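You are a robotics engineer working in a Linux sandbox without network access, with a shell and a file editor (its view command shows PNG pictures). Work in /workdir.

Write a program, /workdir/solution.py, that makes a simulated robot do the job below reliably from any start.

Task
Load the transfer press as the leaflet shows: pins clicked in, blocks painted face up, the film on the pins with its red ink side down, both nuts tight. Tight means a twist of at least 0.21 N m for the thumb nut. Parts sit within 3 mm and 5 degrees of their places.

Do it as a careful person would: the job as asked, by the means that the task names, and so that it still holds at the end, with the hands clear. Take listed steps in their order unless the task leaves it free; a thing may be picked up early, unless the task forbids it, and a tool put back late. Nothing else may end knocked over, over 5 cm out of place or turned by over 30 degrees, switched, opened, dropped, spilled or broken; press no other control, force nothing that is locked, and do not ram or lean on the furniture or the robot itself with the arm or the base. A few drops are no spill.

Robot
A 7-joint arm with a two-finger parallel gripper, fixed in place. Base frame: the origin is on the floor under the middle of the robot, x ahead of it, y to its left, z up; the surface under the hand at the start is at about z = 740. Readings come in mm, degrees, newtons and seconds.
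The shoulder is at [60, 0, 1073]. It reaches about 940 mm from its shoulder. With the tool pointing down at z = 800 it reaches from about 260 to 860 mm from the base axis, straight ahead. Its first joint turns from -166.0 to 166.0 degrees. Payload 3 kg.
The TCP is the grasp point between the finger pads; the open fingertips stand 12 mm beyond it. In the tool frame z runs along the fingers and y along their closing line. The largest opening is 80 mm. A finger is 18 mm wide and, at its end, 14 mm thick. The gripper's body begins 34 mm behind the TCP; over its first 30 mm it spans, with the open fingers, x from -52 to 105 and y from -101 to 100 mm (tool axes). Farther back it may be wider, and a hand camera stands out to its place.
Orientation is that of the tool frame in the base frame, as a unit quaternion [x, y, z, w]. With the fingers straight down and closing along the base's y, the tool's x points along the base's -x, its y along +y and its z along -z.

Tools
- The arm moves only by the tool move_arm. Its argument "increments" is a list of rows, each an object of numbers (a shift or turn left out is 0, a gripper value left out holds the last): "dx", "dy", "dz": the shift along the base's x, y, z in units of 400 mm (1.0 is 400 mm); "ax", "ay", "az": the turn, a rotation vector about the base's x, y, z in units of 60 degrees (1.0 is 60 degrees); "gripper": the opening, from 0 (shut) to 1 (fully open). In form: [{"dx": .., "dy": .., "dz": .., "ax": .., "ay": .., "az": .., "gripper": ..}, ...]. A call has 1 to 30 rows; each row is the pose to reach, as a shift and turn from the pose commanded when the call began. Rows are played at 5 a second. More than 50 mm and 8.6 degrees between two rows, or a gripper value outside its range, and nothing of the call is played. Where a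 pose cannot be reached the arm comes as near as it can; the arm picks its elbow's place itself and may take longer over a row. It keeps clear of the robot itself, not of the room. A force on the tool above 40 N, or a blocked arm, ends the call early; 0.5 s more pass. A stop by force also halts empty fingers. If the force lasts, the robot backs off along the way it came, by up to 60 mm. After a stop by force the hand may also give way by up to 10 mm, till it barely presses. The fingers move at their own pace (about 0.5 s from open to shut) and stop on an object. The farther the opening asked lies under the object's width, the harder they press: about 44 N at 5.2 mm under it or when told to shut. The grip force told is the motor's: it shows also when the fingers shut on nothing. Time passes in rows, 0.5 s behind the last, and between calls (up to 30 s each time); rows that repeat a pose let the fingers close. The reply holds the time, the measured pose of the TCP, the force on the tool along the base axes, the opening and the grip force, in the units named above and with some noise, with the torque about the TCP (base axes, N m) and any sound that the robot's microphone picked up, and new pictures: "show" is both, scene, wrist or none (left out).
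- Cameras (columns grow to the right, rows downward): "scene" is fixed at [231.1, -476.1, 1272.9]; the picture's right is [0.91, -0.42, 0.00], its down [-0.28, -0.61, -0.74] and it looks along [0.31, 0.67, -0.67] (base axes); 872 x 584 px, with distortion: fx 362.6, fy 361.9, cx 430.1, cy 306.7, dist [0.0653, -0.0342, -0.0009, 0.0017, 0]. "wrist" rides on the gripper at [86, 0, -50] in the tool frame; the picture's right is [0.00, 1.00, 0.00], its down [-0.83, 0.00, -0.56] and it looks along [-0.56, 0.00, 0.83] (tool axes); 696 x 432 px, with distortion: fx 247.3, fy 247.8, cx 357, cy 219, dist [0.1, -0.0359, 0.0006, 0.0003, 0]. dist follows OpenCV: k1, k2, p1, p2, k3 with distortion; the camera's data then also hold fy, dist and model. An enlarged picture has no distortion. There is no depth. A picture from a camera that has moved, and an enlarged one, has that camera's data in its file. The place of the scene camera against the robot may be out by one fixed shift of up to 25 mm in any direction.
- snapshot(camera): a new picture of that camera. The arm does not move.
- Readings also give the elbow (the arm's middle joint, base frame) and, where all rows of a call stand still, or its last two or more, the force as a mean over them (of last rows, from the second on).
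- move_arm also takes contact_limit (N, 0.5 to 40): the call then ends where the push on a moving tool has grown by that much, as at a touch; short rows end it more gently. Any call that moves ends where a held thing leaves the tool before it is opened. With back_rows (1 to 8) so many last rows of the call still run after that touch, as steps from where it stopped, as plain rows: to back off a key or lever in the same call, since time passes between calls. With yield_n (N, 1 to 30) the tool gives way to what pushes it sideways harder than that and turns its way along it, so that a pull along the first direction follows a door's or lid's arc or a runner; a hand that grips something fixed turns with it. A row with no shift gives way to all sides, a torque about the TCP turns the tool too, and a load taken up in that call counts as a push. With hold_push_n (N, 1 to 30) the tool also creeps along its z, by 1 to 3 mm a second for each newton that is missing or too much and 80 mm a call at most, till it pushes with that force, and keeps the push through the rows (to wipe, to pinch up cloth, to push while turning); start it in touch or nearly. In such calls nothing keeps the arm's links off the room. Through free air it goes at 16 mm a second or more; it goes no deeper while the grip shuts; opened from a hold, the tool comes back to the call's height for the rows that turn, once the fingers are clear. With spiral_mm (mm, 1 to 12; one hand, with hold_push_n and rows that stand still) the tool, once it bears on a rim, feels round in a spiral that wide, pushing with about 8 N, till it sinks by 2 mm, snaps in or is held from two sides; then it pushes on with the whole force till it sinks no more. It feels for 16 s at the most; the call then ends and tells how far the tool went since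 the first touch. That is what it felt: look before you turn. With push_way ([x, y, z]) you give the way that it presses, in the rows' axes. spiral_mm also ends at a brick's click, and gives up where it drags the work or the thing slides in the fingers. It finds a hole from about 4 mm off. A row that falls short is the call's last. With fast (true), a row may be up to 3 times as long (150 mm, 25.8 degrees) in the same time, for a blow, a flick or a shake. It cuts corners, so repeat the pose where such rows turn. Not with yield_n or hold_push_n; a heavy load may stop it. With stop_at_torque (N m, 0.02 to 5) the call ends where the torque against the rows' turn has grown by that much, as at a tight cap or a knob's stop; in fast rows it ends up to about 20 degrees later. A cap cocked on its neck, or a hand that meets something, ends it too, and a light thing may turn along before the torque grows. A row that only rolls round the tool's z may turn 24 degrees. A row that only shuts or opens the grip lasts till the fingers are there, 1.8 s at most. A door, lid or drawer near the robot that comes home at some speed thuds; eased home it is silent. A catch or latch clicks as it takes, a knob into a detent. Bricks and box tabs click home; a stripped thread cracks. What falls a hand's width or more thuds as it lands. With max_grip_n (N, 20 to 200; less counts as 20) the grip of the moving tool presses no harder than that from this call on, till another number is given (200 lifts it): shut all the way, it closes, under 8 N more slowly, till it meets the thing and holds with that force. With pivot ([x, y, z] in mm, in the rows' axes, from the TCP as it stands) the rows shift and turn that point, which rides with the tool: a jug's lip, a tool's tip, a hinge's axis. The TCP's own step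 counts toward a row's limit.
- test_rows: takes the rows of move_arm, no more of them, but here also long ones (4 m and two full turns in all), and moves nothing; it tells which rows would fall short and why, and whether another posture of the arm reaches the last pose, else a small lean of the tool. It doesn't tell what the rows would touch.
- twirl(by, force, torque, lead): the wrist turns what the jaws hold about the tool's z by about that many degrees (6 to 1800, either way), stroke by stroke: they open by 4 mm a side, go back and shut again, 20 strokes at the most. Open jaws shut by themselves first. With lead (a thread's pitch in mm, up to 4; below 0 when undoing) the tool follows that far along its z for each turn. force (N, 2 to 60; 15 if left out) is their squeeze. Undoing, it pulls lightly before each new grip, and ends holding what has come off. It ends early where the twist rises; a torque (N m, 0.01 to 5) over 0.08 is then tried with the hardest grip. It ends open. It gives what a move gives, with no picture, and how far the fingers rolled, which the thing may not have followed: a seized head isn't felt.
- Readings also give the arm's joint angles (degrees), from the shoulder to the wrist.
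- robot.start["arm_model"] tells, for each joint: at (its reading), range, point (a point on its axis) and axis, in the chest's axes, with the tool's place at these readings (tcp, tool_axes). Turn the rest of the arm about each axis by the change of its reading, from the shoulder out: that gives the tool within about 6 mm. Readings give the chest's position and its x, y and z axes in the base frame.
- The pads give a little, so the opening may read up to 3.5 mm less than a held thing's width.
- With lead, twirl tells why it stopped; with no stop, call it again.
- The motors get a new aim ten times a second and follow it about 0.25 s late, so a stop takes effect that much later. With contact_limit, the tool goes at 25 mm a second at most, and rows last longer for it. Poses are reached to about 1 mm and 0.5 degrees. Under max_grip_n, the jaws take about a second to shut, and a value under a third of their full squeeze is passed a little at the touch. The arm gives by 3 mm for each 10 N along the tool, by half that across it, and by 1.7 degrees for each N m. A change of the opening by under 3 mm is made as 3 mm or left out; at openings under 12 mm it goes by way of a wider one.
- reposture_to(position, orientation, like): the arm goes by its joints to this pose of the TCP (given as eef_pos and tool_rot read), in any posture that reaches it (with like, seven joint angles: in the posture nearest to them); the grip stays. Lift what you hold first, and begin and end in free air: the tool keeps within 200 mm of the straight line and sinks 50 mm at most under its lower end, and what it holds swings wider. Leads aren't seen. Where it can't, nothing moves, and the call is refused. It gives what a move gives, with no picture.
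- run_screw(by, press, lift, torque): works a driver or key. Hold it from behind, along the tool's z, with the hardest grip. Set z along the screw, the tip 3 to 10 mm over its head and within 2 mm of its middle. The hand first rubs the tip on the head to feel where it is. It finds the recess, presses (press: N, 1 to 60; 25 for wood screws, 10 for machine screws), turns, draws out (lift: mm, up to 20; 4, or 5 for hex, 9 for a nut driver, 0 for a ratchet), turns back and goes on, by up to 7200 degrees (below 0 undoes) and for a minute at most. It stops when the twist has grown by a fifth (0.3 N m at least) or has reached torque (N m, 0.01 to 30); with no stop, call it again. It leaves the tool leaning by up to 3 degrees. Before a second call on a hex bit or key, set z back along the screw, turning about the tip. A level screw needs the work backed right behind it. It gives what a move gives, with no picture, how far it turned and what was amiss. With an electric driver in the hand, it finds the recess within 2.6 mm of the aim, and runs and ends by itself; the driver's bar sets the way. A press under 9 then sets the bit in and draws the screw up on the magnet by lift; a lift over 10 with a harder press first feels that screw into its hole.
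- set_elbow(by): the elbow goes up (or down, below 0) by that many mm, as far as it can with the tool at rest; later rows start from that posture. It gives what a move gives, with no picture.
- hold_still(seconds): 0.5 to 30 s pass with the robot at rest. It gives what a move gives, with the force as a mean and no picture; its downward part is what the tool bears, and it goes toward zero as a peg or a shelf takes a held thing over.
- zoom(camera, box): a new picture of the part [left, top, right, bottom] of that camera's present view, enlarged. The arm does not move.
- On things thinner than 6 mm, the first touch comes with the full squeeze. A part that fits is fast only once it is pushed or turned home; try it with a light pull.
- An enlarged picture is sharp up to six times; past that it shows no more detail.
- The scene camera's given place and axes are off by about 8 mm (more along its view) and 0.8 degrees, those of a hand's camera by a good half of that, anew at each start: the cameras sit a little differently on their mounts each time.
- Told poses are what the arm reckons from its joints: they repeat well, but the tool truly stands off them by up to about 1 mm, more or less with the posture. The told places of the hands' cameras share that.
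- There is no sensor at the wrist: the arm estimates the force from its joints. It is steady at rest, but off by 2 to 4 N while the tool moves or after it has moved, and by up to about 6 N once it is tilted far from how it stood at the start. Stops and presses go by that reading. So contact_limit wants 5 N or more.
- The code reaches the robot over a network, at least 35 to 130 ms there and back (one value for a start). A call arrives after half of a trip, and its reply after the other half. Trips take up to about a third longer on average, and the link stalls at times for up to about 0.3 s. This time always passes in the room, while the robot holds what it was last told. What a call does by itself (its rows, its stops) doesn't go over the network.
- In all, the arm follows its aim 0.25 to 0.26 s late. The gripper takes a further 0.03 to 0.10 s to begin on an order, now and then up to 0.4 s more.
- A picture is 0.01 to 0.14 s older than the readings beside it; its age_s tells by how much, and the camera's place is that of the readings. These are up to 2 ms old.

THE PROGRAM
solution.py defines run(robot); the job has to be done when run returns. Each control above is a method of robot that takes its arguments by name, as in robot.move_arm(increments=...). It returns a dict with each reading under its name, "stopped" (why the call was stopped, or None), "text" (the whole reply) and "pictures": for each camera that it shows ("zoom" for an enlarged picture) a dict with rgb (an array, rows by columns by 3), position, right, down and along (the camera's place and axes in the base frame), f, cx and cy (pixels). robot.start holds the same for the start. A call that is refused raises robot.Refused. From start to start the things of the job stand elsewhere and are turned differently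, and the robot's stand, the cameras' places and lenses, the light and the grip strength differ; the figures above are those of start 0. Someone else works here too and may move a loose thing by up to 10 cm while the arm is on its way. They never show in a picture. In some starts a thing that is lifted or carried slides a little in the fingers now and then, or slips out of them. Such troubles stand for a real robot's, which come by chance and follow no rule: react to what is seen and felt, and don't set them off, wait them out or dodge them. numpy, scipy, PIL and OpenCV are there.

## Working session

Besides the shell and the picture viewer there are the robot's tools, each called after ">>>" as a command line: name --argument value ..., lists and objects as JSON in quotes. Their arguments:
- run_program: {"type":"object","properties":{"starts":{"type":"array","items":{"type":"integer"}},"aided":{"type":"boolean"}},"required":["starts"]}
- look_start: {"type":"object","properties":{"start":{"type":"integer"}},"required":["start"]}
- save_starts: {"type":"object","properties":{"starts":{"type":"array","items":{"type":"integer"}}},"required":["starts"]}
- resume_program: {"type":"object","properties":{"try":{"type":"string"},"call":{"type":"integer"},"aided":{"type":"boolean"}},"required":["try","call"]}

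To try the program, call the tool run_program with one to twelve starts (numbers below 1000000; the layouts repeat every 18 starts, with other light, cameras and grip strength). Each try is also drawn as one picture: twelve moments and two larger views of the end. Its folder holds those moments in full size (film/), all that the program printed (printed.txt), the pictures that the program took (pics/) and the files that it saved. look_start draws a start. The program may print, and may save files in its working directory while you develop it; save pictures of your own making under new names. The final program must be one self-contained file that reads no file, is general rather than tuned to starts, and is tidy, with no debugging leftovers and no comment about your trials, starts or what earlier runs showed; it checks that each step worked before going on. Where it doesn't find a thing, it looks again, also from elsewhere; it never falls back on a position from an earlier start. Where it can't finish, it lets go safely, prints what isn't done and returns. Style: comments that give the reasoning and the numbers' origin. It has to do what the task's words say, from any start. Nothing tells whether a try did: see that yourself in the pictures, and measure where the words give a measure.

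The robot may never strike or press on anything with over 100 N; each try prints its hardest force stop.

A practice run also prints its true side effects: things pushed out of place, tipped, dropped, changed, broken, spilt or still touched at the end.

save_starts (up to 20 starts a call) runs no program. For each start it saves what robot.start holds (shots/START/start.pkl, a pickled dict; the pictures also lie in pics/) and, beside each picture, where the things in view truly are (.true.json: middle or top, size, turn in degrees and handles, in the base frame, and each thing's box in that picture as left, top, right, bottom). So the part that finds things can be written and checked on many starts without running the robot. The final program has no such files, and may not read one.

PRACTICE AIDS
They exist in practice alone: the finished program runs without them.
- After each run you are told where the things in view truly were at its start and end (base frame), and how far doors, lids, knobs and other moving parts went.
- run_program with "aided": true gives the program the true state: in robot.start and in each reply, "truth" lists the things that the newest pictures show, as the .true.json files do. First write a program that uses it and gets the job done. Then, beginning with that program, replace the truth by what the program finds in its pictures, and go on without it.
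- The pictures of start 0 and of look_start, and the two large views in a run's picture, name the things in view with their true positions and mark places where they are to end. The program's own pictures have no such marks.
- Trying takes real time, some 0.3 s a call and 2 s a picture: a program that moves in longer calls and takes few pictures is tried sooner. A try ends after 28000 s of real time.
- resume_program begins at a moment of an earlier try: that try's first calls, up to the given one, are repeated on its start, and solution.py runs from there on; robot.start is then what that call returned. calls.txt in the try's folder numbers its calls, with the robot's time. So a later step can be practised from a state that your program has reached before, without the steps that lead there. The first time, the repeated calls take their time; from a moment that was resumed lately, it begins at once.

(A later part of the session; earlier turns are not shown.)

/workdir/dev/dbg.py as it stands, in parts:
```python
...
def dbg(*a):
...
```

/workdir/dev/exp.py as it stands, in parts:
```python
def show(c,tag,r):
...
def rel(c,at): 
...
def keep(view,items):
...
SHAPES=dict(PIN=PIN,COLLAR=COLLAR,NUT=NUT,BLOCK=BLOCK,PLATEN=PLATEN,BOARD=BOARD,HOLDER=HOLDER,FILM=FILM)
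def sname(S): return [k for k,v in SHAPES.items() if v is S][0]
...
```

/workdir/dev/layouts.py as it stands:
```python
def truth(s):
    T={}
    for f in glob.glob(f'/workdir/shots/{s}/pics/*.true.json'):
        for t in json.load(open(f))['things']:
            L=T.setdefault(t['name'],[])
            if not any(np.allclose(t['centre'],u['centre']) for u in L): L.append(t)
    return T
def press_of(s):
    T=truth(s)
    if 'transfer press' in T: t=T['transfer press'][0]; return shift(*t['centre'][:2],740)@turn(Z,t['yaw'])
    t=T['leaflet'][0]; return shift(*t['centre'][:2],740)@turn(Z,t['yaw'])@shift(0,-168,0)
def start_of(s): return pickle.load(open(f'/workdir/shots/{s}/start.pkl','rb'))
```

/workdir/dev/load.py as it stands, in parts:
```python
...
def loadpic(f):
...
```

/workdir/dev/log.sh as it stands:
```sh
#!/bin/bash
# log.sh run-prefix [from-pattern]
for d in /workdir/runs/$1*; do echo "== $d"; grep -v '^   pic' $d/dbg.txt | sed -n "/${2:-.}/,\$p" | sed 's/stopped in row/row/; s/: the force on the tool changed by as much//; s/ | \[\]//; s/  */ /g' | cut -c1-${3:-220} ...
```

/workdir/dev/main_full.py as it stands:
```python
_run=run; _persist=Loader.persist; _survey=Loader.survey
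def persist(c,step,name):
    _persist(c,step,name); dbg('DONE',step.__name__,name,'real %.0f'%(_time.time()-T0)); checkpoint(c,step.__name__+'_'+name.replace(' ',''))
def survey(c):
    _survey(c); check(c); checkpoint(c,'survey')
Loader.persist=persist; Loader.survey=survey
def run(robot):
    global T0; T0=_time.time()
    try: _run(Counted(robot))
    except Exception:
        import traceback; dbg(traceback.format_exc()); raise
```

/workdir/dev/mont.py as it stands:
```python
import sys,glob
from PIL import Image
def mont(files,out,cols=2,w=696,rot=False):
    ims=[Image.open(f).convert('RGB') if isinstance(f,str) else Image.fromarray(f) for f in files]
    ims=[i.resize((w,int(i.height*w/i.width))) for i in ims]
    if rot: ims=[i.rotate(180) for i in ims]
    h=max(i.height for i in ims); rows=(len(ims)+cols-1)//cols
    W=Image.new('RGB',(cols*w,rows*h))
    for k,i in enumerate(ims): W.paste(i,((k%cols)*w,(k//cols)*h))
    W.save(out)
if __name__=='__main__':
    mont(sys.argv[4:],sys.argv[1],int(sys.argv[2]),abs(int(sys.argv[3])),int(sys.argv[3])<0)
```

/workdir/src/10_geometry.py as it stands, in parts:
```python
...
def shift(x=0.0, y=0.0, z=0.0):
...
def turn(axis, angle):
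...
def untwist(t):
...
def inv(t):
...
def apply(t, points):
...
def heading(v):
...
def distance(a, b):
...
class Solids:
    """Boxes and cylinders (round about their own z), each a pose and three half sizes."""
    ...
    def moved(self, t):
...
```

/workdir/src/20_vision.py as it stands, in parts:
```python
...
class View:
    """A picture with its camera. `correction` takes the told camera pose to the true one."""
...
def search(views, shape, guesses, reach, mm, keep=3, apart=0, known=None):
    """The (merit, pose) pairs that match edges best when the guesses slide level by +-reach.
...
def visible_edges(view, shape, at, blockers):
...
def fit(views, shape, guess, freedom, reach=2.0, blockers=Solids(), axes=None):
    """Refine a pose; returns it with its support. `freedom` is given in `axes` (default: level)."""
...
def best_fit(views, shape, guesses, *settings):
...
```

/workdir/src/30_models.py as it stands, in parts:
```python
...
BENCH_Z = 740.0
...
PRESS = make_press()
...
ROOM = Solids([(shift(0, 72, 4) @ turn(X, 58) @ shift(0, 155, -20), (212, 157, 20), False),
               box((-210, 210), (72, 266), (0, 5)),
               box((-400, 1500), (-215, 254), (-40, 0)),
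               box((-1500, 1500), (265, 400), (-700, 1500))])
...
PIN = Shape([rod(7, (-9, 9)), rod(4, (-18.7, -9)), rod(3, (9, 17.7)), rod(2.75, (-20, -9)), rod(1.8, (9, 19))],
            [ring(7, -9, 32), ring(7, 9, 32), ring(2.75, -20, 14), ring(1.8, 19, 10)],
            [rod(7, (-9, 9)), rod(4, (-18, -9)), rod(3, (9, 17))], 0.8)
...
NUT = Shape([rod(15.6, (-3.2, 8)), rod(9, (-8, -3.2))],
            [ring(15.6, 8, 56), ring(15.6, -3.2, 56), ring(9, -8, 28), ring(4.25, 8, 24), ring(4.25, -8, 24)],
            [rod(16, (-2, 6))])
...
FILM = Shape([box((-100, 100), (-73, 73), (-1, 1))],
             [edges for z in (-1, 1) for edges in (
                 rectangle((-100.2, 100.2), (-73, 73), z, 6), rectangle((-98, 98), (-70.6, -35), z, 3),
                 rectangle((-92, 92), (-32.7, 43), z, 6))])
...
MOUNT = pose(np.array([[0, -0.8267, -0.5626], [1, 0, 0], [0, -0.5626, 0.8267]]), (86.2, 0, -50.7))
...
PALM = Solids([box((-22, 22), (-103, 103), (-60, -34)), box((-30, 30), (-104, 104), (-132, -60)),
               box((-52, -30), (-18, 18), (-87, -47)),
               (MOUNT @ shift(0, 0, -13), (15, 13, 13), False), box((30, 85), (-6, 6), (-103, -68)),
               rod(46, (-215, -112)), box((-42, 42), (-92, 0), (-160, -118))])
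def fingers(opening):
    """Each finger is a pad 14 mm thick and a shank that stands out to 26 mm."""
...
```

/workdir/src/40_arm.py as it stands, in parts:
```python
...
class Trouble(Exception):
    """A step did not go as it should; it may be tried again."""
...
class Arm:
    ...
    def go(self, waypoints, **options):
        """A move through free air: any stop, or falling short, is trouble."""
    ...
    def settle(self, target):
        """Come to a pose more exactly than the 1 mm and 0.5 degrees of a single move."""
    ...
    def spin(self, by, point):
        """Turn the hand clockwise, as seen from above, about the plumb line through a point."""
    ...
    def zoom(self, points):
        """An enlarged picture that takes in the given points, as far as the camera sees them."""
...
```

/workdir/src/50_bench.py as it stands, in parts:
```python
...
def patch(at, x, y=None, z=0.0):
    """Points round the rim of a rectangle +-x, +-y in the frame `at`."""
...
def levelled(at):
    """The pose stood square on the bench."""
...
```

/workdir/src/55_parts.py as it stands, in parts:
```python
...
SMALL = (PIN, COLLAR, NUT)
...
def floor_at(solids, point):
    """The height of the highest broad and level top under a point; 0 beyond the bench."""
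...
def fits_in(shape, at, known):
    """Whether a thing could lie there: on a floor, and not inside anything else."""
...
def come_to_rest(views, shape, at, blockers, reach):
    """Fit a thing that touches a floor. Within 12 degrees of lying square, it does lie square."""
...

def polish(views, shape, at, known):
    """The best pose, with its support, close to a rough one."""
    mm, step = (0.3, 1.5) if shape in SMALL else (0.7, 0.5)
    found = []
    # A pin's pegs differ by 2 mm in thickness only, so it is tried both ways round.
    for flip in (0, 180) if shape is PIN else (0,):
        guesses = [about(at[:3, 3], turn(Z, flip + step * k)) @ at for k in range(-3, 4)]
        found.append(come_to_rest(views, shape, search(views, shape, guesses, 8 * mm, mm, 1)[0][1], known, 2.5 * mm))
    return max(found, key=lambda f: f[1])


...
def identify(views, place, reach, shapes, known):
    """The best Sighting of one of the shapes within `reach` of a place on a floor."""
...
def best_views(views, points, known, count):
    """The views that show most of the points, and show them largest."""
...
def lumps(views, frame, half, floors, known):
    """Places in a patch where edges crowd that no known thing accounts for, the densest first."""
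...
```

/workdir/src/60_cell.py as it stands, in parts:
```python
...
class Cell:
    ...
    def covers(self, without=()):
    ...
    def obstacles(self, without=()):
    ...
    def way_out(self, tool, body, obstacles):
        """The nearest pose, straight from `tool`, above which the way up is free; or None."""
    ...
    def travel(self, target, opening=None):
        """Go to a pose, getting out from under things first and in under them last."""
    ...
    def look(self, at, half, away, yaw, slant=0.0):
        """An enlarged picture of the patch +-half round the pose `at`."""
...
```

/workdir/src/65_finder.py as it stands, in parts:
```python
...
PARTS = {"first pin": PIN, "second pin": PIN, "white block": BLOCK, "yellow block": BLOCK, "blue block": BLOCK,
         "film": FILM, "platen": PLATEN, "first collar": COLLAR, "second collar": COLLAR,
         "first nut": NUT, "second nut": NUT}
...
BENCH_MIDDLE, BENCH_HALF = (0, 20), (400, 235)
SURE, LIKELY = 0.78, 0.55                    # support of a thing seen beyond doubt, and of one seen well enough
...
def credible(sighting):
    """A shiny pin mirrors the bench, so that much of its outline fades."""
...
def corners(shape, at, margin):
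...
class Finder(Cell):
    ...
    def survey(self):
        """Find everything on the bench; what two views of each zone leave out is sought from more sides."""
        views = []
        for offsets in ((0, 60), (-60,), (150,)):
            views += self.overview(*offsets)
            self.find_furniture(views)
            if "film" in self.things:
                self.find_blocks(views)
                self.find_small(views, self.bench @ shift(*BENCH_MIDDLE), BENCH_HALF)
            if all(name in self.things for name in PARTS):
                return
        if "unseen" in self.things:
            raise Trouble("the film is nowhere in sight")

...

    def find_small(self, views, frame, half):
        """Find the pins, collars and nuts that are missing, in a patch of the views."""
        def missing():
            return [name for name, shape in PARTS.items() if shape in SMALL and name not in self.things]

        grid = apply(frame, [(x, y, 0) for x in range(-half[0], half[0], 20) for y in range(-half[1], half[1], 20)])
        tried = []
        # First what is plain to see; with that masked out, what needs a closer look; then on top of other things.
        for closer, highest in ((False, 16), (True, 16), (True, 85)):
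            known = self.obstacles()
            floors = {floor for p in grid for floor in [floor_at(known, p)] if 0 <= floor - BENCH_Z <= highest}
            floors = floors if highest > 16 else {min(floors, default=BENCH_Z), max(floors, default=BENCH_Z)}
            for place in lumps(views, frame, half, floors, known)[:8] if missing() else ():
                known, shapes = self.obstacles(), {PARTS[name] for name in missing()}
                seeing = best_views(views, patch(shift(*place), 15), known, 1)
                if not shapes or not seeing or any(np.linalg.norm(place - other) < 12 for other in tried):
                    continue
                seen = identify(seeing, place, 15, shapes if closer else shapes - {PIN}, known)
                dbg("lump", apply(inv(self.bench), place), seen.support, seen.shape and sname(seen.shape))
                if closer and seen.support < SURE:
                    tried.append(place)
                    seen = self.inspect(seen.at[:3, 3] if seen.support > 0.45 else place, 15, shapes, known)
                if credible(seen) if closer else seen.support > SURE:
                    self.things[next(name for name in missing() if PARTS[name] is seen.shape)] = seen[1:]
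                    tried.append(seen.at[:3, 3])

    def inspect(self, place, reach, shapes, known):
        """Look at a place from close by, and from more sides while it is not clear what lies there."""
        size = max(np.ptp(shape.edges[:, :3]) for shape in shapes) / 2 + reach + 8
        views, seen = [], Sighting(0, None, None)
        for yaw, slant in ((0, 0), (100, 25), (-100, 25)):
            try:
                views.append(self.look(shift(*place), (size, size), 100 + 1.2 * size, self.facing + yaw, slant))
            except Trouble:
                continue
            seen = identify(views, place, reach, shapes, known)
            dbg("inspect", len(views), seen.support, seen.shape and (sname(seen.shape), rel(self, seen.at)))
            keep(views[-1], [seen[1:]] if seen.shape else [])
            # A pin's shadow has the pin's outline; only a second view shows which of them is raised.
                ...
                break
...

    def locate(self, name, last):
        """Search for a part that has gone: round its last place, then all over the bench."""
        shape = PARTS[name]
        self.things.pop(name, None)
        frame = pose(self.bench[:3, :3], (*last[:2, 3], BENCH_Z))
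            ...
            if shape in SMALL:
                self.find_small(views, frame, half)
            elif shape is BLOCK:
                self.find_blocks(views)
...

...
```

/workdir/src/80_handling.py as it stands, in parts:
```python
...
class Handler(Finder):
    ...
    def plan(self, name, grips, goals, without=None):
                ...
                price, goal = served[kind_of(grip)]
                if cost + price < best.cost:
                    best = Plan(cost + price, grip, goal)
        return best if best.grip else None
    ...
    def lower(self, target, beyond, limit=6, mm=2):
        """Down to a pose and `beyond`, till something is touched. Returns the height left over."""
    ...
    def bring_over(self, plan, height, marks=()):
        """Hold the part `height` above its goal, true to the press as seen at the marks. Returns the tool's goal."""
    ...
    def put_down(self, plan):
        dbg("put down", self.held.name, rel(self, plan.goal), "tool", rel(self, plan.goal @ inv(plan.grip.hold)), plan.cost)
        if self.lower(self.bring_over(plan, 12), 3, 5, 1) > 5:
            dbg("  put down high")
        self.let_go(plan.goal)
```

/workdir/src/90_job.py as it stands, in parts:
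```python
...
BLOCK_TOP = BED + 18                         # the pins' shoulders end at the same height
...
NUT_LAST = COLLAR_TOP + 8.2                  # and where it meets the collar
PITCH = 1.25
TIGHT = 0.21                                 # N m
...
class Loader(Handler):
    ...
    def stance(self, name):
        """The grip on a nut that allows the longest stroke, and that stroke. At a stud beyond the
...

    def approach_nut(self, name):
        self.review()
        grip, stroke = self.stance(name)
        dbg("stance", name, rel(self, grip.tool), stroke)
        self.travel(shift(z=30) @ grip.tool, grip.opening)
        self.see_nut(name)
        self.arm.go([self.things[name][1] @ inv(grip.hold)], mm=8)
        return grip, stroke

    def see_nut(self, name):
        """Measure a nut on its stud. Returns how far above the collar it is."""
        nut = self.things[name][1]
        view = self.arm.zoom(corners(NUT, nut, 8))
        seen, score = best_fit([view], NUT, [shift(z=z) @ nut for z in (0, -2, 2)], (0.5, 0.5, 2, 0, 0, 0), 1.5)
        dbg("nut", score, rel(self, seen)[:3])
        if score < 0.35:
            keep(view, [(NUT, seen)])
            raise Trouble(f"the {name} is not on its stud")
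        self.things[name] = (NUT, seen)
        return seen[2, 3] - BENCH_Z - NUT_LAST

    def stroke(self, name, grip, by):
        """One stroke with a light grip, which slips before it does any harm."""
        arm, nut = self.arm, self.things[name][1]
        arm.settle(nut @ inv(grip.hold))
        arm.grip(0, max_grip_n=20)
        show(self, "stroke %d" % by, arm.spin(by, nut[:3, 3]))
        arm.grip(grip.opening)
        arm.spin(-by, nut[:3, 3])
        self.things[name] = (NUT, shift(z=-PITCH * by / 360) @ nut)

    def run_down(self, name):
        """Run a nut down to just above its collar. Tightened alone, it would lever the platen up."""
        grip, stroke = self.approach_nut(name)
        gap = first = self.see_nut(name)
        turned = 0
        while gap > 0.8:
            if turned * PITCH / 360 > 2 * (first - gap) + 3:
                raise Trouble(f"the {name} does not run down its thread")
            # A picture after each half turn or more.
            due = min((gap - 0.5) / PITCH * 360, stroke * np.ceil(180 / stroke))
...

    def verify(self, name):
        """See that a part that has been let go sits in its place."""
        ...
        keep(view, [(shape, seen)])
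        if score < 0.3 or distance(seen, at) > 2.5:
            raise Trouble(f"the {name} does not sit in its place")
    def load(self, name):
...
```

```bash
cd /workdir && python3 - <<'EOF'
f='src/90_job.py'
s=open(f).read(); i=s.index('    def approach_nut('); j=s.index('    def verify(')
s=s[:i]+'''    def approach_nut(self, name):
        """Bring the open fingers round a nut. Returns the grip and the longest stroke."""
        self.review()
        grip, stroke = self.stance(name)
        dbg("stance", name, rel(self, grip.tool), stroke)
        self.travel(shift(z=30) @ grip.tool, grip.opening)
        self.see_nut(name)
        grip = grip._replace(tool=self.things[name][1] @ inv(grip.hold))
        self.arm.go([grip.tool], mm=8)
        return grip, stroke

    def see_nut(self, name):
        """Measure a nut on its stud. Returns how far above the collar it is."""
        nut = self.things[name][1]
        view = self.arm.zoom(corners(NUT, nut, 8))
        seen, score = best_fit([view], NUT, [shift(z=z) @ nut for z in (0, -2, 2)], (0.5, 0.5, 2, 0, 0, 0), 1.5)
        dbg("nut", score, rel(self, seen)[:3])
        if score < 0.35:
            keep(view, [(NUT, seen)])
            raise Trouble(f"the {name} is not on its stud")
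        self.things[name] = (NUT, seen)
        return seen[2, 3] - BENCH_Z - NUT_LAST

    def take_nut(self, name, grip, force):
        """Shut on a nut, and return a point on its axis. The hand follows the nut down but not
        sideways, or each small error of the camera would walk the press across the bench."""
        tool = shift(z=(self.things[name][1] @ inv(grip.hold) - grip.tool)[2, 3]) @ grip.tool
        self.arm.settle(tool)
        self.arm.grip(0, max_grip_n=force)
        return (tool @ grip.hold)[:3, 3]

    def run_down(self, name):
        """Run a nut down to just above its collar, with a light grip that slips before it does any
        harm. Tightened while the other is still up, it would lever the platen off the film."""
        arm, (grip, stroke) = self.arm, self.approach_nut(name)
        gap = first = self.see_nut(name)
        turned = 0
        while gap > 1:
            if turned * PITCH / 360 > 1.5 * (first - gap) + 2:
                raise Trouble(f"the {name} does not run down its thread")
            # A picture after each half turn or more.
            due = min((gap - 0.6) / PITCH * 360, stroke * np.ceil(180 / stroke))
            for _ in range(count := int(np.ceil(due / stroke))):
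                axis = self.take_nut(name, grip, 20)
                show(self, "stroke %d" % (due / count), arm.spin(due / count, axis))
                arm.grip(grip.opening)
                arm.spin(-due / count, axis)
            before, turned, gap = gap, turned + due, self.see_nut(name)
            # The camera tells heights to about 0.7 mm, so a nut that stays put this low is down.
            if gap < 2 and before - gap < 0.3 * due * PITCH / 360:
                break
        arm.go([shift(z=30) @ arm.tool], mm=8)

    def tighten(self, name):
        """Turn a nut with the hardest grip, step by step, till the twist is surely over TIGHT.

        The twist reads up to 0.2 N m off, so a reading of 0.55 is proof. A weak gripper never gets
        there: from about 0.3 N m on its pads ride over the rim's flutes, which opens them by 1 mm.
        The nut then is as tight as the hand can make it, provided that TIGHT was read on the way."""
        arm, (grip, stroke) = self.arm, self.approach_nut(name)
        most, slips, tight = 0.0, 0, False
        for _ in range(int(np.ceil(720 / stroke))):
            axis = self.take_nut(name, grip, 200)
            widths = [arm.width]
            twists = []
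            while not tight and len(widths) <= stroke // 8:
                reply = arm.spin(8, axis)
                most = max(most, reply["ft_torque"][2])
                twists.append(reply["ft_torque"][2])
                slips += arm.width > min(widths) + 0.6
                widths.append(arm.width)
                tight = most > 0.55 or slips >= 6 and most > TIGHT + 0.05
            dbg("twists", twists, "\\n   widths", widths)
            arm.grip(grip.opening)
            if tight:
                break
            arm.spin(-8 * (len(widths) - 1), axis)
        gap = self.see_nut(name)
        arm.go([shift(z=30) @ arm.tool], mm=8)
        if not tight or gap > 2.5:
            raise Trouble(f"the {name} does not come tight on its collar")

    def review(self):
        """Look at the press from above, and follow it if it has shifted. Returns the picture."""
        view = self.look(self.press @ shift(0, -15, BLOCK_TOP), (150, 95), 250, self.facing)
        settings = (2, 2, 0.3, 0, 0, 0.7), 2.5, self.covers()
        seen, score = fit([view], PRESS, self.press, *settings)
        if score < 0.72:
            guesses = [self.press @ shift(x, y) @ turn(Z, a) for x in (-4, 0, 4) for y in (-4, 0, 4) for a in (-1.5, 0, 1.5)]
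            seen, score = best_fit([view], PRESS, guesses, *settings)
        dbg("review", score, untwist(inv(self.press) @ seen)[[0, 1, 2, 5]])
        # One picture is good to about half a mm.
        if score > 0.5 and np.linalg.norm(patch(seen, 135, 59) - patch(self.press, 135, 59), axis=1).max() > 0.7:
            moved, self.press = levelled(seen) @ inv(self.press), levelled(seen)
            self.things.update({name: (shape, moved @ at) for name, (shape, at) in self.things.items() if name in self.placed})
        return view

'''+s[j:]
open(f,'w').write(s)
EOF
grep -n "def spin" -A6 src/40_arm.py; grep -B3 -A3 -h "REPOSTURE" runs/028*/dbg.txt | head; grep -n reposture runs/026_start{41,50}/calls.txt; dev/log.sh 026_start41 . 170 | awk '/ t[0-9]+ /{match($0,/ t[0-9]+ /); t=substr($0,RSTART+2,RLENGTH-3)} {print t": "$0}' | grep -E 'pick|put|TROUBLE' | cut -c1-170
```

```text
159:    def spin(self, by, point):
160-        """Turn the hand clockwise, as seen from above, about the plumb line through a point."""
161-        count = int(np.ceil(abs(by) / 8))
162-        rows = [dict(az=-by * (i + 1) / count / 60) for i in range(count)]
163-        return self.note(self.robot.move_arm(increments=rows, pivot=[*(point - self.tool[:3, 3])[:2].tolist(), 0]))
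164-
165-    def grip(self, opening, **options):
runs/026_start41/calls.txt:474:474 827.6 s reposture_to
runs/026_start50/calls.txt:471:471 803.0 s reposture_to
runs/026_start50/calls.txt:488:488 840.7 s reposture_to
runs/026_start50/calls.txt:505:505 878.4 s reposture_to
runs/026_start50/calls.txt:521:521 914.7 s reposture_to
: pick first pin [-125.05 -129.44 6.96 -81.8 0.14 -0.99 0. ] tool [-125.05 -129.44 15.62 -81.8 -0.02 0.17 -0.98] cost 3.33 open 25.0 
179: put down first pin [123. -47. 47. -90. -0. -1. 0.] tool [123. -47. 55.67 -90. 0. 0.17 -0.98] 43.9
194: pick first pin [122.94 -47.31 47.19 -89.35 0.01 -1. 0. ] tool [123.06 -58.31 55.12 90.65 -0.01 0.91 -0.41] cost 22.0 open 25.0 
267: pick second pin [-367.63 -160.13 7.29 -62.98 0.45 -0.89 0. ] tool [-367.63 -160.13 14.59 -62.98 0. 0. -1. ] cost 0.0 open 25.0 
330: put down second pin [123. -47. 47. -90. -0. -1. 0.] tool [123. -47. 54.3 -90. -0. 0. -1. ] 35.16
347: pick second pin [124.37 -47.4 47.13 -89.2 0.01 -1. 0. ] tool [124.53 -58.4 55.06 90.8 -0.01 0.91 -0.41] cost 22.0 open 25.0 
419: pick white block [ 58.63 -138.65 8.93 -158.3 0. 0. 1. ] tool [ 63.28 -136.8 20.73 -158.3 0. 0. -1. ] cost 5.0 open 80 
468: pick yellow block [ 179.53 -168.43 9. 122.8 0. 0. 1. ] tool [ 179.53 -168.43 20.8 -147.2 0. 0. -1. ] cost 0.0 open 55.8 
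522: pick blue block [ -37.7 -139.67 8.94 167.82 0. 0. 1. ] tool [ -35.59 -129.89 23.29 -102.18 -0.09 -0.4 -0.91] cost 18.0 open 55.8 
562: pick film [-257. 17.83 83.41 -0.1 0. 1. -0.04] tool [-217. 20.58 146.35 178.42 -0.5 -0.04 -0.87] cost 0.0 open 22 
606: pick platen [298.56 13.48 21. 83.77 0. 0. 1. ] tool [298.56 13.48 33.8 -96.23 0. 0. -1. ] cost 0.0 open 31.0 
666: pick first collar [-246.82 -69.09 20.96 41.94 0. 0. 1. ] tool [-246.82 -69.09 30.26 -45.05 0. 0. -1. ] cost 0.0 open 35.0 
720: pick second collar [-308.32 -77.96 20.95 43.44 0. 0. 1. ] tool [-308.32 -77.96 30.25 -35.05 0. 0. -1. ] cost 0.0 open 35.0 
768: pick first nut [ 95.77 -108. 8. 43.45 0. 0. 1. ] tool [ 95.77 -108. 16.85 -85.05 -0.04 0.41 -0.91] cost 8.0 open 42.2 
839: pick second nut [-384. -93.9 7.99 46.45 0. 0. 1. ] tool [-384. -93.9 14.29 -25.05 0. 0. -1. ] cost 0.0 open 42.2 
```

```bash
cd /workdir && dev/log.sh 026_start39 . 120 | sed -n '1,/CHECKPOINT survey/p' | grep -E 'lump|inspect' | sed 's/array//; s/[(),]//g; s/\[ */[/' | awk '/^lump/{printf "\n%s %s %s %s %s |", $2,$3,$4,$5,$6; next}{printf " %s:%s %s %s %s;", $2,$3,$4,$5,$6}' | cut -c1-200 | head -60; grep -A40 'truly, at the start' runs/026_start39/printed.txt | head -3 | cut -c1-100
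```

```text
[-383.84 -107.6 8. ] 0.92 |
[-141.34 -169.36 8. ] 0.86 |
[4.99 -162.22 8. ] 0.88 |
[-160.94 -100.07 8. ] 0.6 |
[-252.07 -179.24 8. ] 0.45 |
[-276.99 -38.79 8. ] 0.9 |
[-132.37 55.77 8. ] 0 |
[-217.64 105.98 8. ] 0 |
[-160.94 -100.07 8. ] 0.76 | 1:0.72 'PIN' [-152.6 -103.23; 2:0.53 'PIN' [-152.48 -103.32; 3:0.51 'PIN' [-152.51 -103.23;
[-252.07 -179.24 8. ] 0.58 | 1:0.42 'PIN' [-255.75 -180.59; 2:0.54 'PIN' [-256.79 -184.91; 3:0.42 'PIN' [-256.95 -184.85;
[-143.72 -178.09 23.9 ] 0 | 1:0 None  ; 2:0 None  ;
[-132.37 55.77 8. ] 0 | 1:0 None  ; 2:0 None  ;
[-217.64 105.98 8. ] 0 | 1:0 None  ; 2:0 None  ;
[-124.4 -162.31 8. ] 0 | 1:0 None  ; 2:0 None  ;
[-211.9 231.99 8. ] 0.28 | 1:0 None  ; 2:0.0 'PIN' [-197.85 232.89;
[331.54 -93.4 8. ] 0.22 | 1:0.14 'PIN' [336.31 -94.69; 2:0.1 'PIN' [327.11 -73.14;
[-394.49 -108.61 18. ] 0 | 1:0 None  ; 2:0 None  ;
[32.65 -11.67 48. ] 0.49 | 1:0.28 'PIN' [32.54 -27.08; 2:0.27 'PIN' [32.88 -31.08;
[289.44 -54.3 25.5 ] 0.36 | 1:0.24 'PIN' [276.49 -50.33; 2:0.14 'PIN' [276.48 -50.32;
[327.23 197.61 25.5 ] 0.26 | 1:0.25 'PIN' [335.49 200.86; 2:0 None  ;
[-252.21 -178.38 8. ] 0 |
[-144.08 -178.22 23.9 ] 0 |
[-140.73 -160.78 23.9 ] 0 |
[-131.86 55.79 8. ] 0 |
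[-215.87 106.05 8. ] 0 |
[-46.77 -94.72 8. ] 0 |
[-125.07 -162.17 8. ] 0 |
[-380.43 -104.67 8. ] 0 |
[-252.21 -178.38 8. ] 0.58 | 1:0.42 'PIN' [-255.77 -180.72; 2:0.51 'PIN' [-256.98 -184.96; 3:0.4 'PIN' [-257.67 -184.65;
[-144.08 -178.22 23.9 ] 0 | 1:0 None  ; 2:0 None  ;
[-140.73 -160.78 23.9 ] 0 | 1:0 None  ; 2:0 None  ;
[-131.86 55.79 8. ] 0 | 1:0 None  ; 2:0 None  ;
[-215.87 106.05 8. ] 0 | 1:0 None  ; 2:0 None  ;
[-46.77 -94.72 8. ] 0.3 | 1:0.36 'PIN' [-54.33 -100.56; 2:0.22 'PIN' [-50.74 -101.05;
[-125.07 -162.17 8. ] 0 | 1:0 None  ; 2:0 None  ;
[-380.43 -104.67 8. ] 0 | 1:0 None  ; 2:0 None  ;
[-394.18 -108.67 18. ] 0 | 1:0 None  ; 2:0 None  ;
[289.44 -54.57 25.5 ] 0.36 | 1:0.23 'PIN' [276.42 -50.64; 2:0.13 'PIN' [276.74 -50.43;
[32.13 -18.68 48. ] 0.49 | 1:0.3 'PIN' [32.86 -31.25; 2:0.36 'PIN' [32.78 -31.26; 3:0.28 'PIN' [32.71 -30.08;
[-347.67 51.31 18. ] 0.32 | 1:0.32 'PIN' [-356.54 49.15; 2:0.32 'PIN' [-348.52 30.95;
[-252.3 -178.12 8. ] 0 |
[-145.12 -178.12 23.9 ] 0 |
[-140.77 -160.59 23.9 ] 0 |
[-212.53 108.82 8. ] 0 |
[-124.86 -162.19 8. ] 0 |
[-328.88 52.84 8. ] 0 |
[-131.42 55.78 8. ] 0 |
[-380.95 -104.35 8. ] 0 |
[-252.3 -178.12 8. ] 0.58 | 1:0.42 'PIN' [-255.99 -181.05; 2:0.59 'PIN' [-256.66 -185.06; 3:0.29 'PIN' [-255.66 -181.11;
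[-145.12 -178.12 23.9 ] 0 | 1:0 None  ; 2:0 None  ;
[-140.77 -160.59 23.9 ] 0 | 1:0 None  ; 2:0 None  ;
[-212.53 108.82 8. ] 0 | 1:0 None  ; 2:0 None  ;
[-124.86 -162.19 8. ] 0 | 1:0 None  ; 2:0 None  ;
[-328.88 52.84 8. ] 0.3 | 1:0.21 'PIN' [-316.85 45.8; 2:0 None  ;
[-131.42 55.78 8. ] 0 | 1:0 None  ; 2:0 None  ;
[-380.95 -104.35 8. ] 0 | 1:0 None  ; 2:0 None  ;
[-394.03 -104.56 18. ] 0 | 1:0 None  ; 2:0 None  ;
[-374.2 -108.26 18. ] 0 | 1:0 None  ; 2:0 None  ;
[289.45 -54.73 25.5 ] 0.34 | 1:0.22 'PIN' [276.96 -50.61; 2:0.12 'PIN' [277.39 -50.35;
```

```bash
cd /workdir && grep -A1 -E "^inspect" runs/026_start39/dbg.txt | grep -E 'inspect|pic' | head -12 | cut -c1-110; python3 -c "
import cv2,numpy as np
ims=[cv2.resize(cv2.imread('runs/026_start39/h%02d.jpg'%i),(464,288)) for i in range(1,7)]
cv2.imwrite('/tmp/m.png',np.vstack([np.hstack(ims[:3]),np.hstack(ims[3:])]))"
```

```text
inspect 1 0.72 ('PIN', array([-152.6 , -103.23,    7.  ,   68.38,    0.37,    0.93,    0.  ]))
   pic 1
inspect 2 0.53 ('PIN', array([-152.48, -103.32,    6.96,   67.69,    0.38,    0.93,    0.  ]))
   pic 2
inspect 3 0.51 ('PIN', array([-152.51, -103.23,    6.86,   67.95,    0.38,    0.93,    0.  ]))
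   pic 3
inspect 1 0.42 ('PIN', array([-255.75, -180.59,    7.  ,  -25.53,    0.9 ,   -0.43,    0.  ]))
   pic 4
inspect 2 0.54 ('PIN', array([-256.79, -184.91,    6.97,  -24.27,    0.91,   -0.41,    0.  ]))
   pic 5
inspect 3 0.42 ('PIN', array([-256.95, -184.85,    6.9 ,  -24.36,    0.91,   -0.41,    0.  ]))
   pic 6
```

View /tmp/m.png

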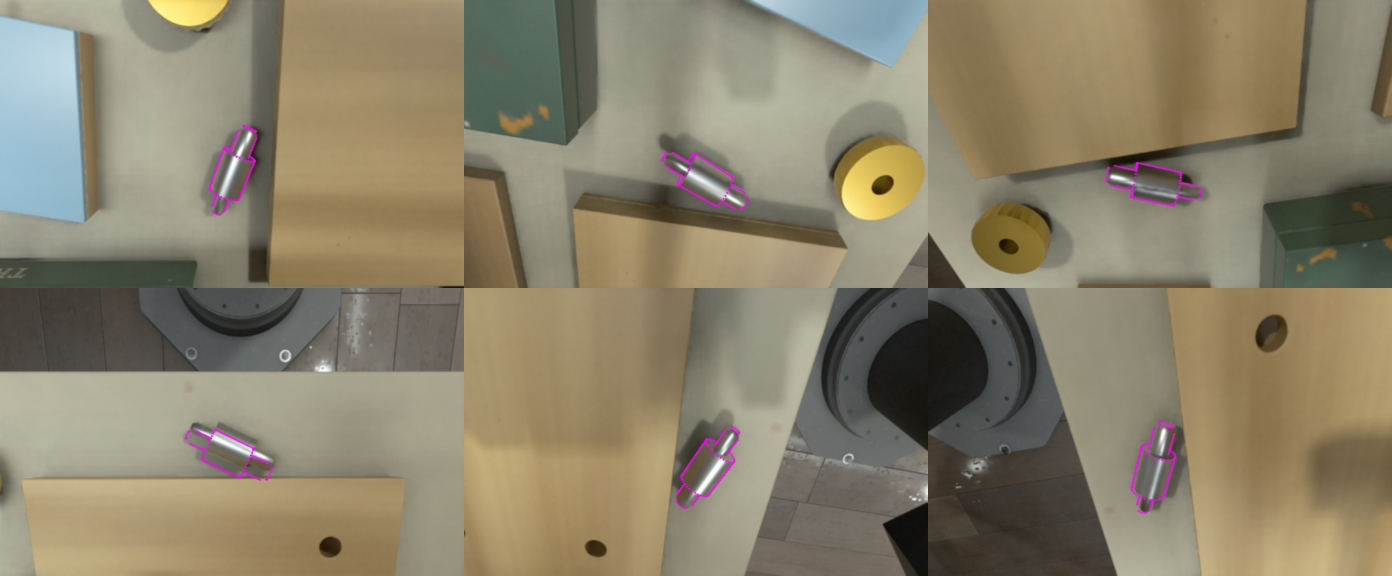

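```bash
cd /workdir && cat dev/load.py dev/data.py && python3 - <<'EOF'
def sub(f,a,b):
    s=open(f).read(); assert s.count(a)==1,(f,a,s.count(a)); open(f,'w').write(s.replace(a,b))
sub('src/55_parts.py','''        found.append(come_to_rest(views, shape, search(views, shape, guesses, 8 * mm, mm, 1)[0][1], known, 2.5 * mm))
    return max(found, key=lambda f: f[1])
''','''        rest, score = come_to_rest(views, shape, search(views, shape, guesses, 8 * mm, mm, 1)[0][1], known, 2.5 * mm)
        found.append((rest, verdict(views, shape, rest, known) if len(views) > 1 else score))
    return max(found, key=lambda f: f[1])
''')
sub('src/55_parts.py','''def polish(''','''def verdict(views, shape, at, known):
    """The support of a pose in several views. They disagree by up to 1 mm, so each may shift it a little."""
    shares = [len(visible_edges(view, shape, at, known)) + 1 for view in views]
    return np.average([fit([view], shape, at, (0.6, 0.6, 0, 0, 0, 1), 1.2, known)[1] for view in views], weights=shares)


def polish(''')
EOF
ls runs/026_start39/pics | grep png | sort -n | sed -n '15,50p' | tr '\n' ' '; cat runs/026_start39/pics/$(ls runs/026_start39/pics | grep json | sort -n | sed -n 20p) | cut -c1-400
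```

```text
import glob,sys,json,pickle
import numpy as np, cv2
from PIL import Image
np.set_printoptions(precision=2,suppress=True,linewidth=200)
sys.path.insert(0,'/workdir/dev')
from mont import mont
for _f in sorted(glob.glob('/workdir/src/*.py')): exec(compile(open(_f).read(),_f,'exec'))
def loadpic(f):
    d=json.load(open(f[:-4]+'.json')); d['rgb']=np.array(Image.open(f).convert('RGB')); return d
def draw(view,items,up=1,gamma=.7):
    im=(255*(np.clip(view.image,0,255)/255)**gamma).astype('u1'); im=cv2.resize(im,None,fx=up,fy=up,interpolation=cv2.INTER_CUBIC)
    for it in items:
        shape,at=it[:2]; col=it[2] if len(it)>2 else (255,0,255)
        rows=visible_edges(view,shape,at,it[3] if len(it)>3 else Solids())
        for u,v in view.project(apply(at,rows[:,:3])):
            cv2.circle(im,(int(((u+.5)*up-.5)*16),int(((v+.5)*up-.5)*16)),14,col,-1,cv2.LINE_AA,4)
    return im
exec(open('/workdir/dev/layouts.py').read())
RUNS={int(d.split('start')[1])%18:d for d in glob.glob('/workdir/runs/012_*')+glob.glob('/workdir/runs/008_*')}
KINDS={'register pin':'pin','pressure collar':'collar','thumb nut':'nut','press platen':'platen','fittings board':'board','film holder':'holder','mounted film':'film','white painting block':'white','yellow painting block':'yellow','blue painting block':'blue'}
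def layout(s):
    d=RUNS[s]; L=pickle.load(open(d+'/log.pkl','rb')); T=truth(s); L['press']=L['press2']; L['corr']=L['corr2']; P=L['press']; L['press']=shift(*P[:2,3],740)@turn(Z,heading(P[:3,0]))
    for tr in L.get('truths',[]):
        for t in tr:
            M=T.setdefault(t['name'],[])
            if not any(np.allclose(t['centre'],u['centre'],atol=2) for u in M): M.append(t)
    L['T']={KINDS[k]:v for k,v in T.items() if k in KINDS}
    L['files']=sorted(glob.glob(d+'/pics/*zoom.png'))[5:]
    return L
048_zoom.png 052_zoom.png 055_zoom.png 059_zoom.png 064_zoom.png 068_zoom.png 074_zoom.png 081_zoom.png 084_zoom.png 088_zoom.png 093_zoom.png 096_zoom.png 100_zoom.png 106_zoom.png 109_zoom.png 115_zoom.png 121_zoom.png 126_zoom.png 130_zoom.png 134_zoom.png 138_zoom.png 142_zoom.png 146_zoom.png 153_zoom.png 156_zoom.png 162_zoom.png 165_zoom.png 169_zoom.png 172_zoom.png 175_zoom.png 180_zoom.png 183_zoom.png 188_zoom.png 192_zoom.png 195_zoom.png 198_zoom.png {"position": [394.4, 230.0, 892.7], "right": [-0.7057, 0.7085, 0.0008], "down": [0.6182, 0.6153, 0.4892], "along": [0.3461, 0.3457, -0.8721], "f": 505.2, "cx": 355.8, "cy": 393.5, "age_s": 0.096}
```

```bash
cd /workdir && cat > /tmp/t.py <<'EOF'
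exec(open('dev/load.py').read()); exec(open('dev/exp.py').read())
import time
d=pickle.load(open('runs/026_start39/state_survey.pkl','rb'))
th={k:(SHAPES[S],at) for k,(S,at) in d['things'].items() if 'pin' not in k}
known=PRESS.solids.moved(d['press'])+ROOM.moved(d['bench'])+Solids(s for S,at in th.values() for s in S.solids.moved(at))
F=sorted(glob.glob('runs/026_start39/pics/*zoom.png'),key=lambda f:int(f.split('/')[-1].split('_')[0]))
F=F[17:]
def V(f):
    p=loadpic(f); tool=View(p).told@inv(MOUNT); return View(p,d['corr'],(fingers(81)+fingers(79)).moved(tool))
import re
L=[l for l in open('runs/026_start39/dbg.txt').read().split('CHECKPOINT survey')[0].split('\n') if l.startswith(('lump','inspect'))]
k=0; place=None; seen=set()
for l in L:
    if l.startswith('lump'): place=apply(d['bench'],[float(x) for x in re.findall(r'-?[\d.]+',l)[:3]]); views=[]; continue
    views.append(V(F[k])); k+=1
    old=float(l.split()[2])
    if old<0.25 or k>75: continue
    t=time.time(); s=identify(views,place,15,{PIN},known)
    print(len(views),'old',old,'new %.2f'%s.support,s.shape and np.round(apply(inv(d['bench']),s.at[:3,3]),1),s.shape and int(heading(s.at[:3,2])),'%.1fs'%(time.time()-t),flush=True)
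EOF
python3 /tmp/t.py
```

```text
1 old 0.72 new 0.72 [-152.6 -103.2    7. ] 23 0.6s
2 old 0.53 new 0.70 [-152.6 -103.7    7. ] 22 1.7s
3 old 0.51 new 0.66 [-152.5 -103.2    6.9] 22 2.5s
1 old 0.42 new 0.41 [-255.7 -180.6    7. ] -70 0.5s
2 old 0.54 new 0.66 [-256.8 -184.9    7. ] -69 1.6s
3 old 0.42 new 0.66 [-257.5 -184.6    7. ] -69 2.4s
1 old 0.28 new 0.30 [32.6 -3.8 47. ] 43 0.4s
2 old 0.27 new 0.29 [32.9 -5.7 47. ] -134 1.5s
1 old 0.25 new 0.25 [335.5 200.9  24.5] 124 0.6s
1 old 0.42 new 0.42 [-256.6 -179.8    7. ] 116 0.5s
2 old 0.51 new 0.42 [-256.6 -179.8    7. ] 116 1.4s
3 old 0.4 new 0.41 [-256.6 -179.8    7. ] 116 1.9s
1 old 0.36 new 0.00 None None 0.3s
1 old 0.3 new 0.00 None None 0.3s
2 old 0.36 new 0.00 None None 0.8s
3 old 0.28 new 0.00 None None 1.2s
1 old 0.32 new 0.00 None None 0.4s
2 old 0.32 new 0.00 None None 0.9s
1 old 0.42 new 0.00 None None 0.4s
2 old 0.59 new 0.00 None None 0.9s
3 old 0.29 new 0.00 None None 1.3s
```

```bash
cd /workdir && python3 - <<'EOF'
def sub(f,a,b):
    s=open(f).read(); assert s.count(a)==1,(f,a,s.count(a)); open(f,'w').write(s.replace(a,b))
f='src/65_finder.py'
s=open(f).read(); i=s.index('    def find_small('); j=s.index('    def inspect(')
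s=s[:i]+'''    def find_small(self, views, frame, half, tried):
        """Find the pins, collars and nuts that are missing, in a patch of the views. `tried` gathers
        the places that have had a closer look."""
        def missing():
            return {PARTS[name] for name in PARTS if name not in self.things} & set(SMALL)

        def fresh(place):
            return all(np.linalg.norm(place - other) > 12 for other in tried)

        grid = apply(frame, [(x, y, 0) for x in range(-half[0], half[0], 20) for y in range(-half[1], half[1], 20)])
        # First what is plain to see; with that masked out, what needs a closer look; then on top of other things.
        for closer, highest in ((False, 16), (True, 16), (True, 85)):
            known, shapes, hints = self.obstacles(), missing() - (set() if closer else {PIN}), []
            floors = {floor for p in grid for floor in [floor_at(known, p)] if 0 <= floor - BENCH_Z <= highest}
            floors = floors if highest > 16 else {min(floors, default=BENCH_Z), max(floors, default=BENCH_Z)}
            for place in filter(fresh, lumps(views, frame, half, floors, known)[:8] if shapes else ()):
                seeing = best_views(views, patch(shift(*place), 15), known, 1)
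                hints += [(identify(seeing, place, 15, shapes, known), place)] if seeing else []
            for seen, place in sorted(hints, key=lambda hint: -hint[0].support):
                dbg("lump", apply(inv(self.bench), place), seen.support, seen.shape and sname(seen.shape))
                if seen.support < SURE:
                    if not (closer and missing() and fresh(place)):
                        continue
                    tried.append(place)
                    seen = self.inspect(seen.at[:3, 3] if seen.support > 0.45 else place, 15, missing(), self.obstacles())
                if seen.shape in missing() and credible(seen) and fits_in(*seen[1:], self.obstacles()):
                    self.things[next(name for name in PARTS if PARTS[name] is seen.shape and name not in self.things)] = seen[1:]
                    tried.append(seen.at[:3, 3])

'''+s[j:]
open(f,'w').write(s)
sub(f,'''        views = []
        for offsets in''','''        views, tried = [], []
        for offsets in''')
sub(f,"self.find_small(views, self.bench @ shift(*BENCH_MIDDLE), BENCH_HALF)","self.find_small(views, self.bench @ shift(*BENCH_MIDDLE), BENCH_HALF, tried)")
sub(f,"        shape = PARTS[name]\n        self.things.pop(name, None)","        shape, tried = PARTS[name], []\n        self.things.pop(name, None)")
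sub(f,"self.find_small(views, frame, half)\n","self.find_small(views, frame, half, tried)\n")
f='src/80_handling.py'
sub(f,'''                if cost + price < best.cost:
''','''                if cost + price < best.cost and self.way_out(
                        shift(z=30) @ grip.tool, PALM + fingers(grip.opening), here) is not None:
''')
sub(f,'''        if self.lower(self.bring_over(plan, 12), 3, 5, 1) > 5:
            dbg("  put down high")
''','''        self.lower(self.bring_over(plan, 12), 3, 5, 1)
''')
f='src/90_job.py'
sub(f,"distance(seen, at) > 2.5:","distance(seen, at) > (2.5 if shape is FILM else 3.5):")
EOF
dev/build.sh dev/exp.py dev/aided.py dev/main_full.py
```

```text
(no output)
```

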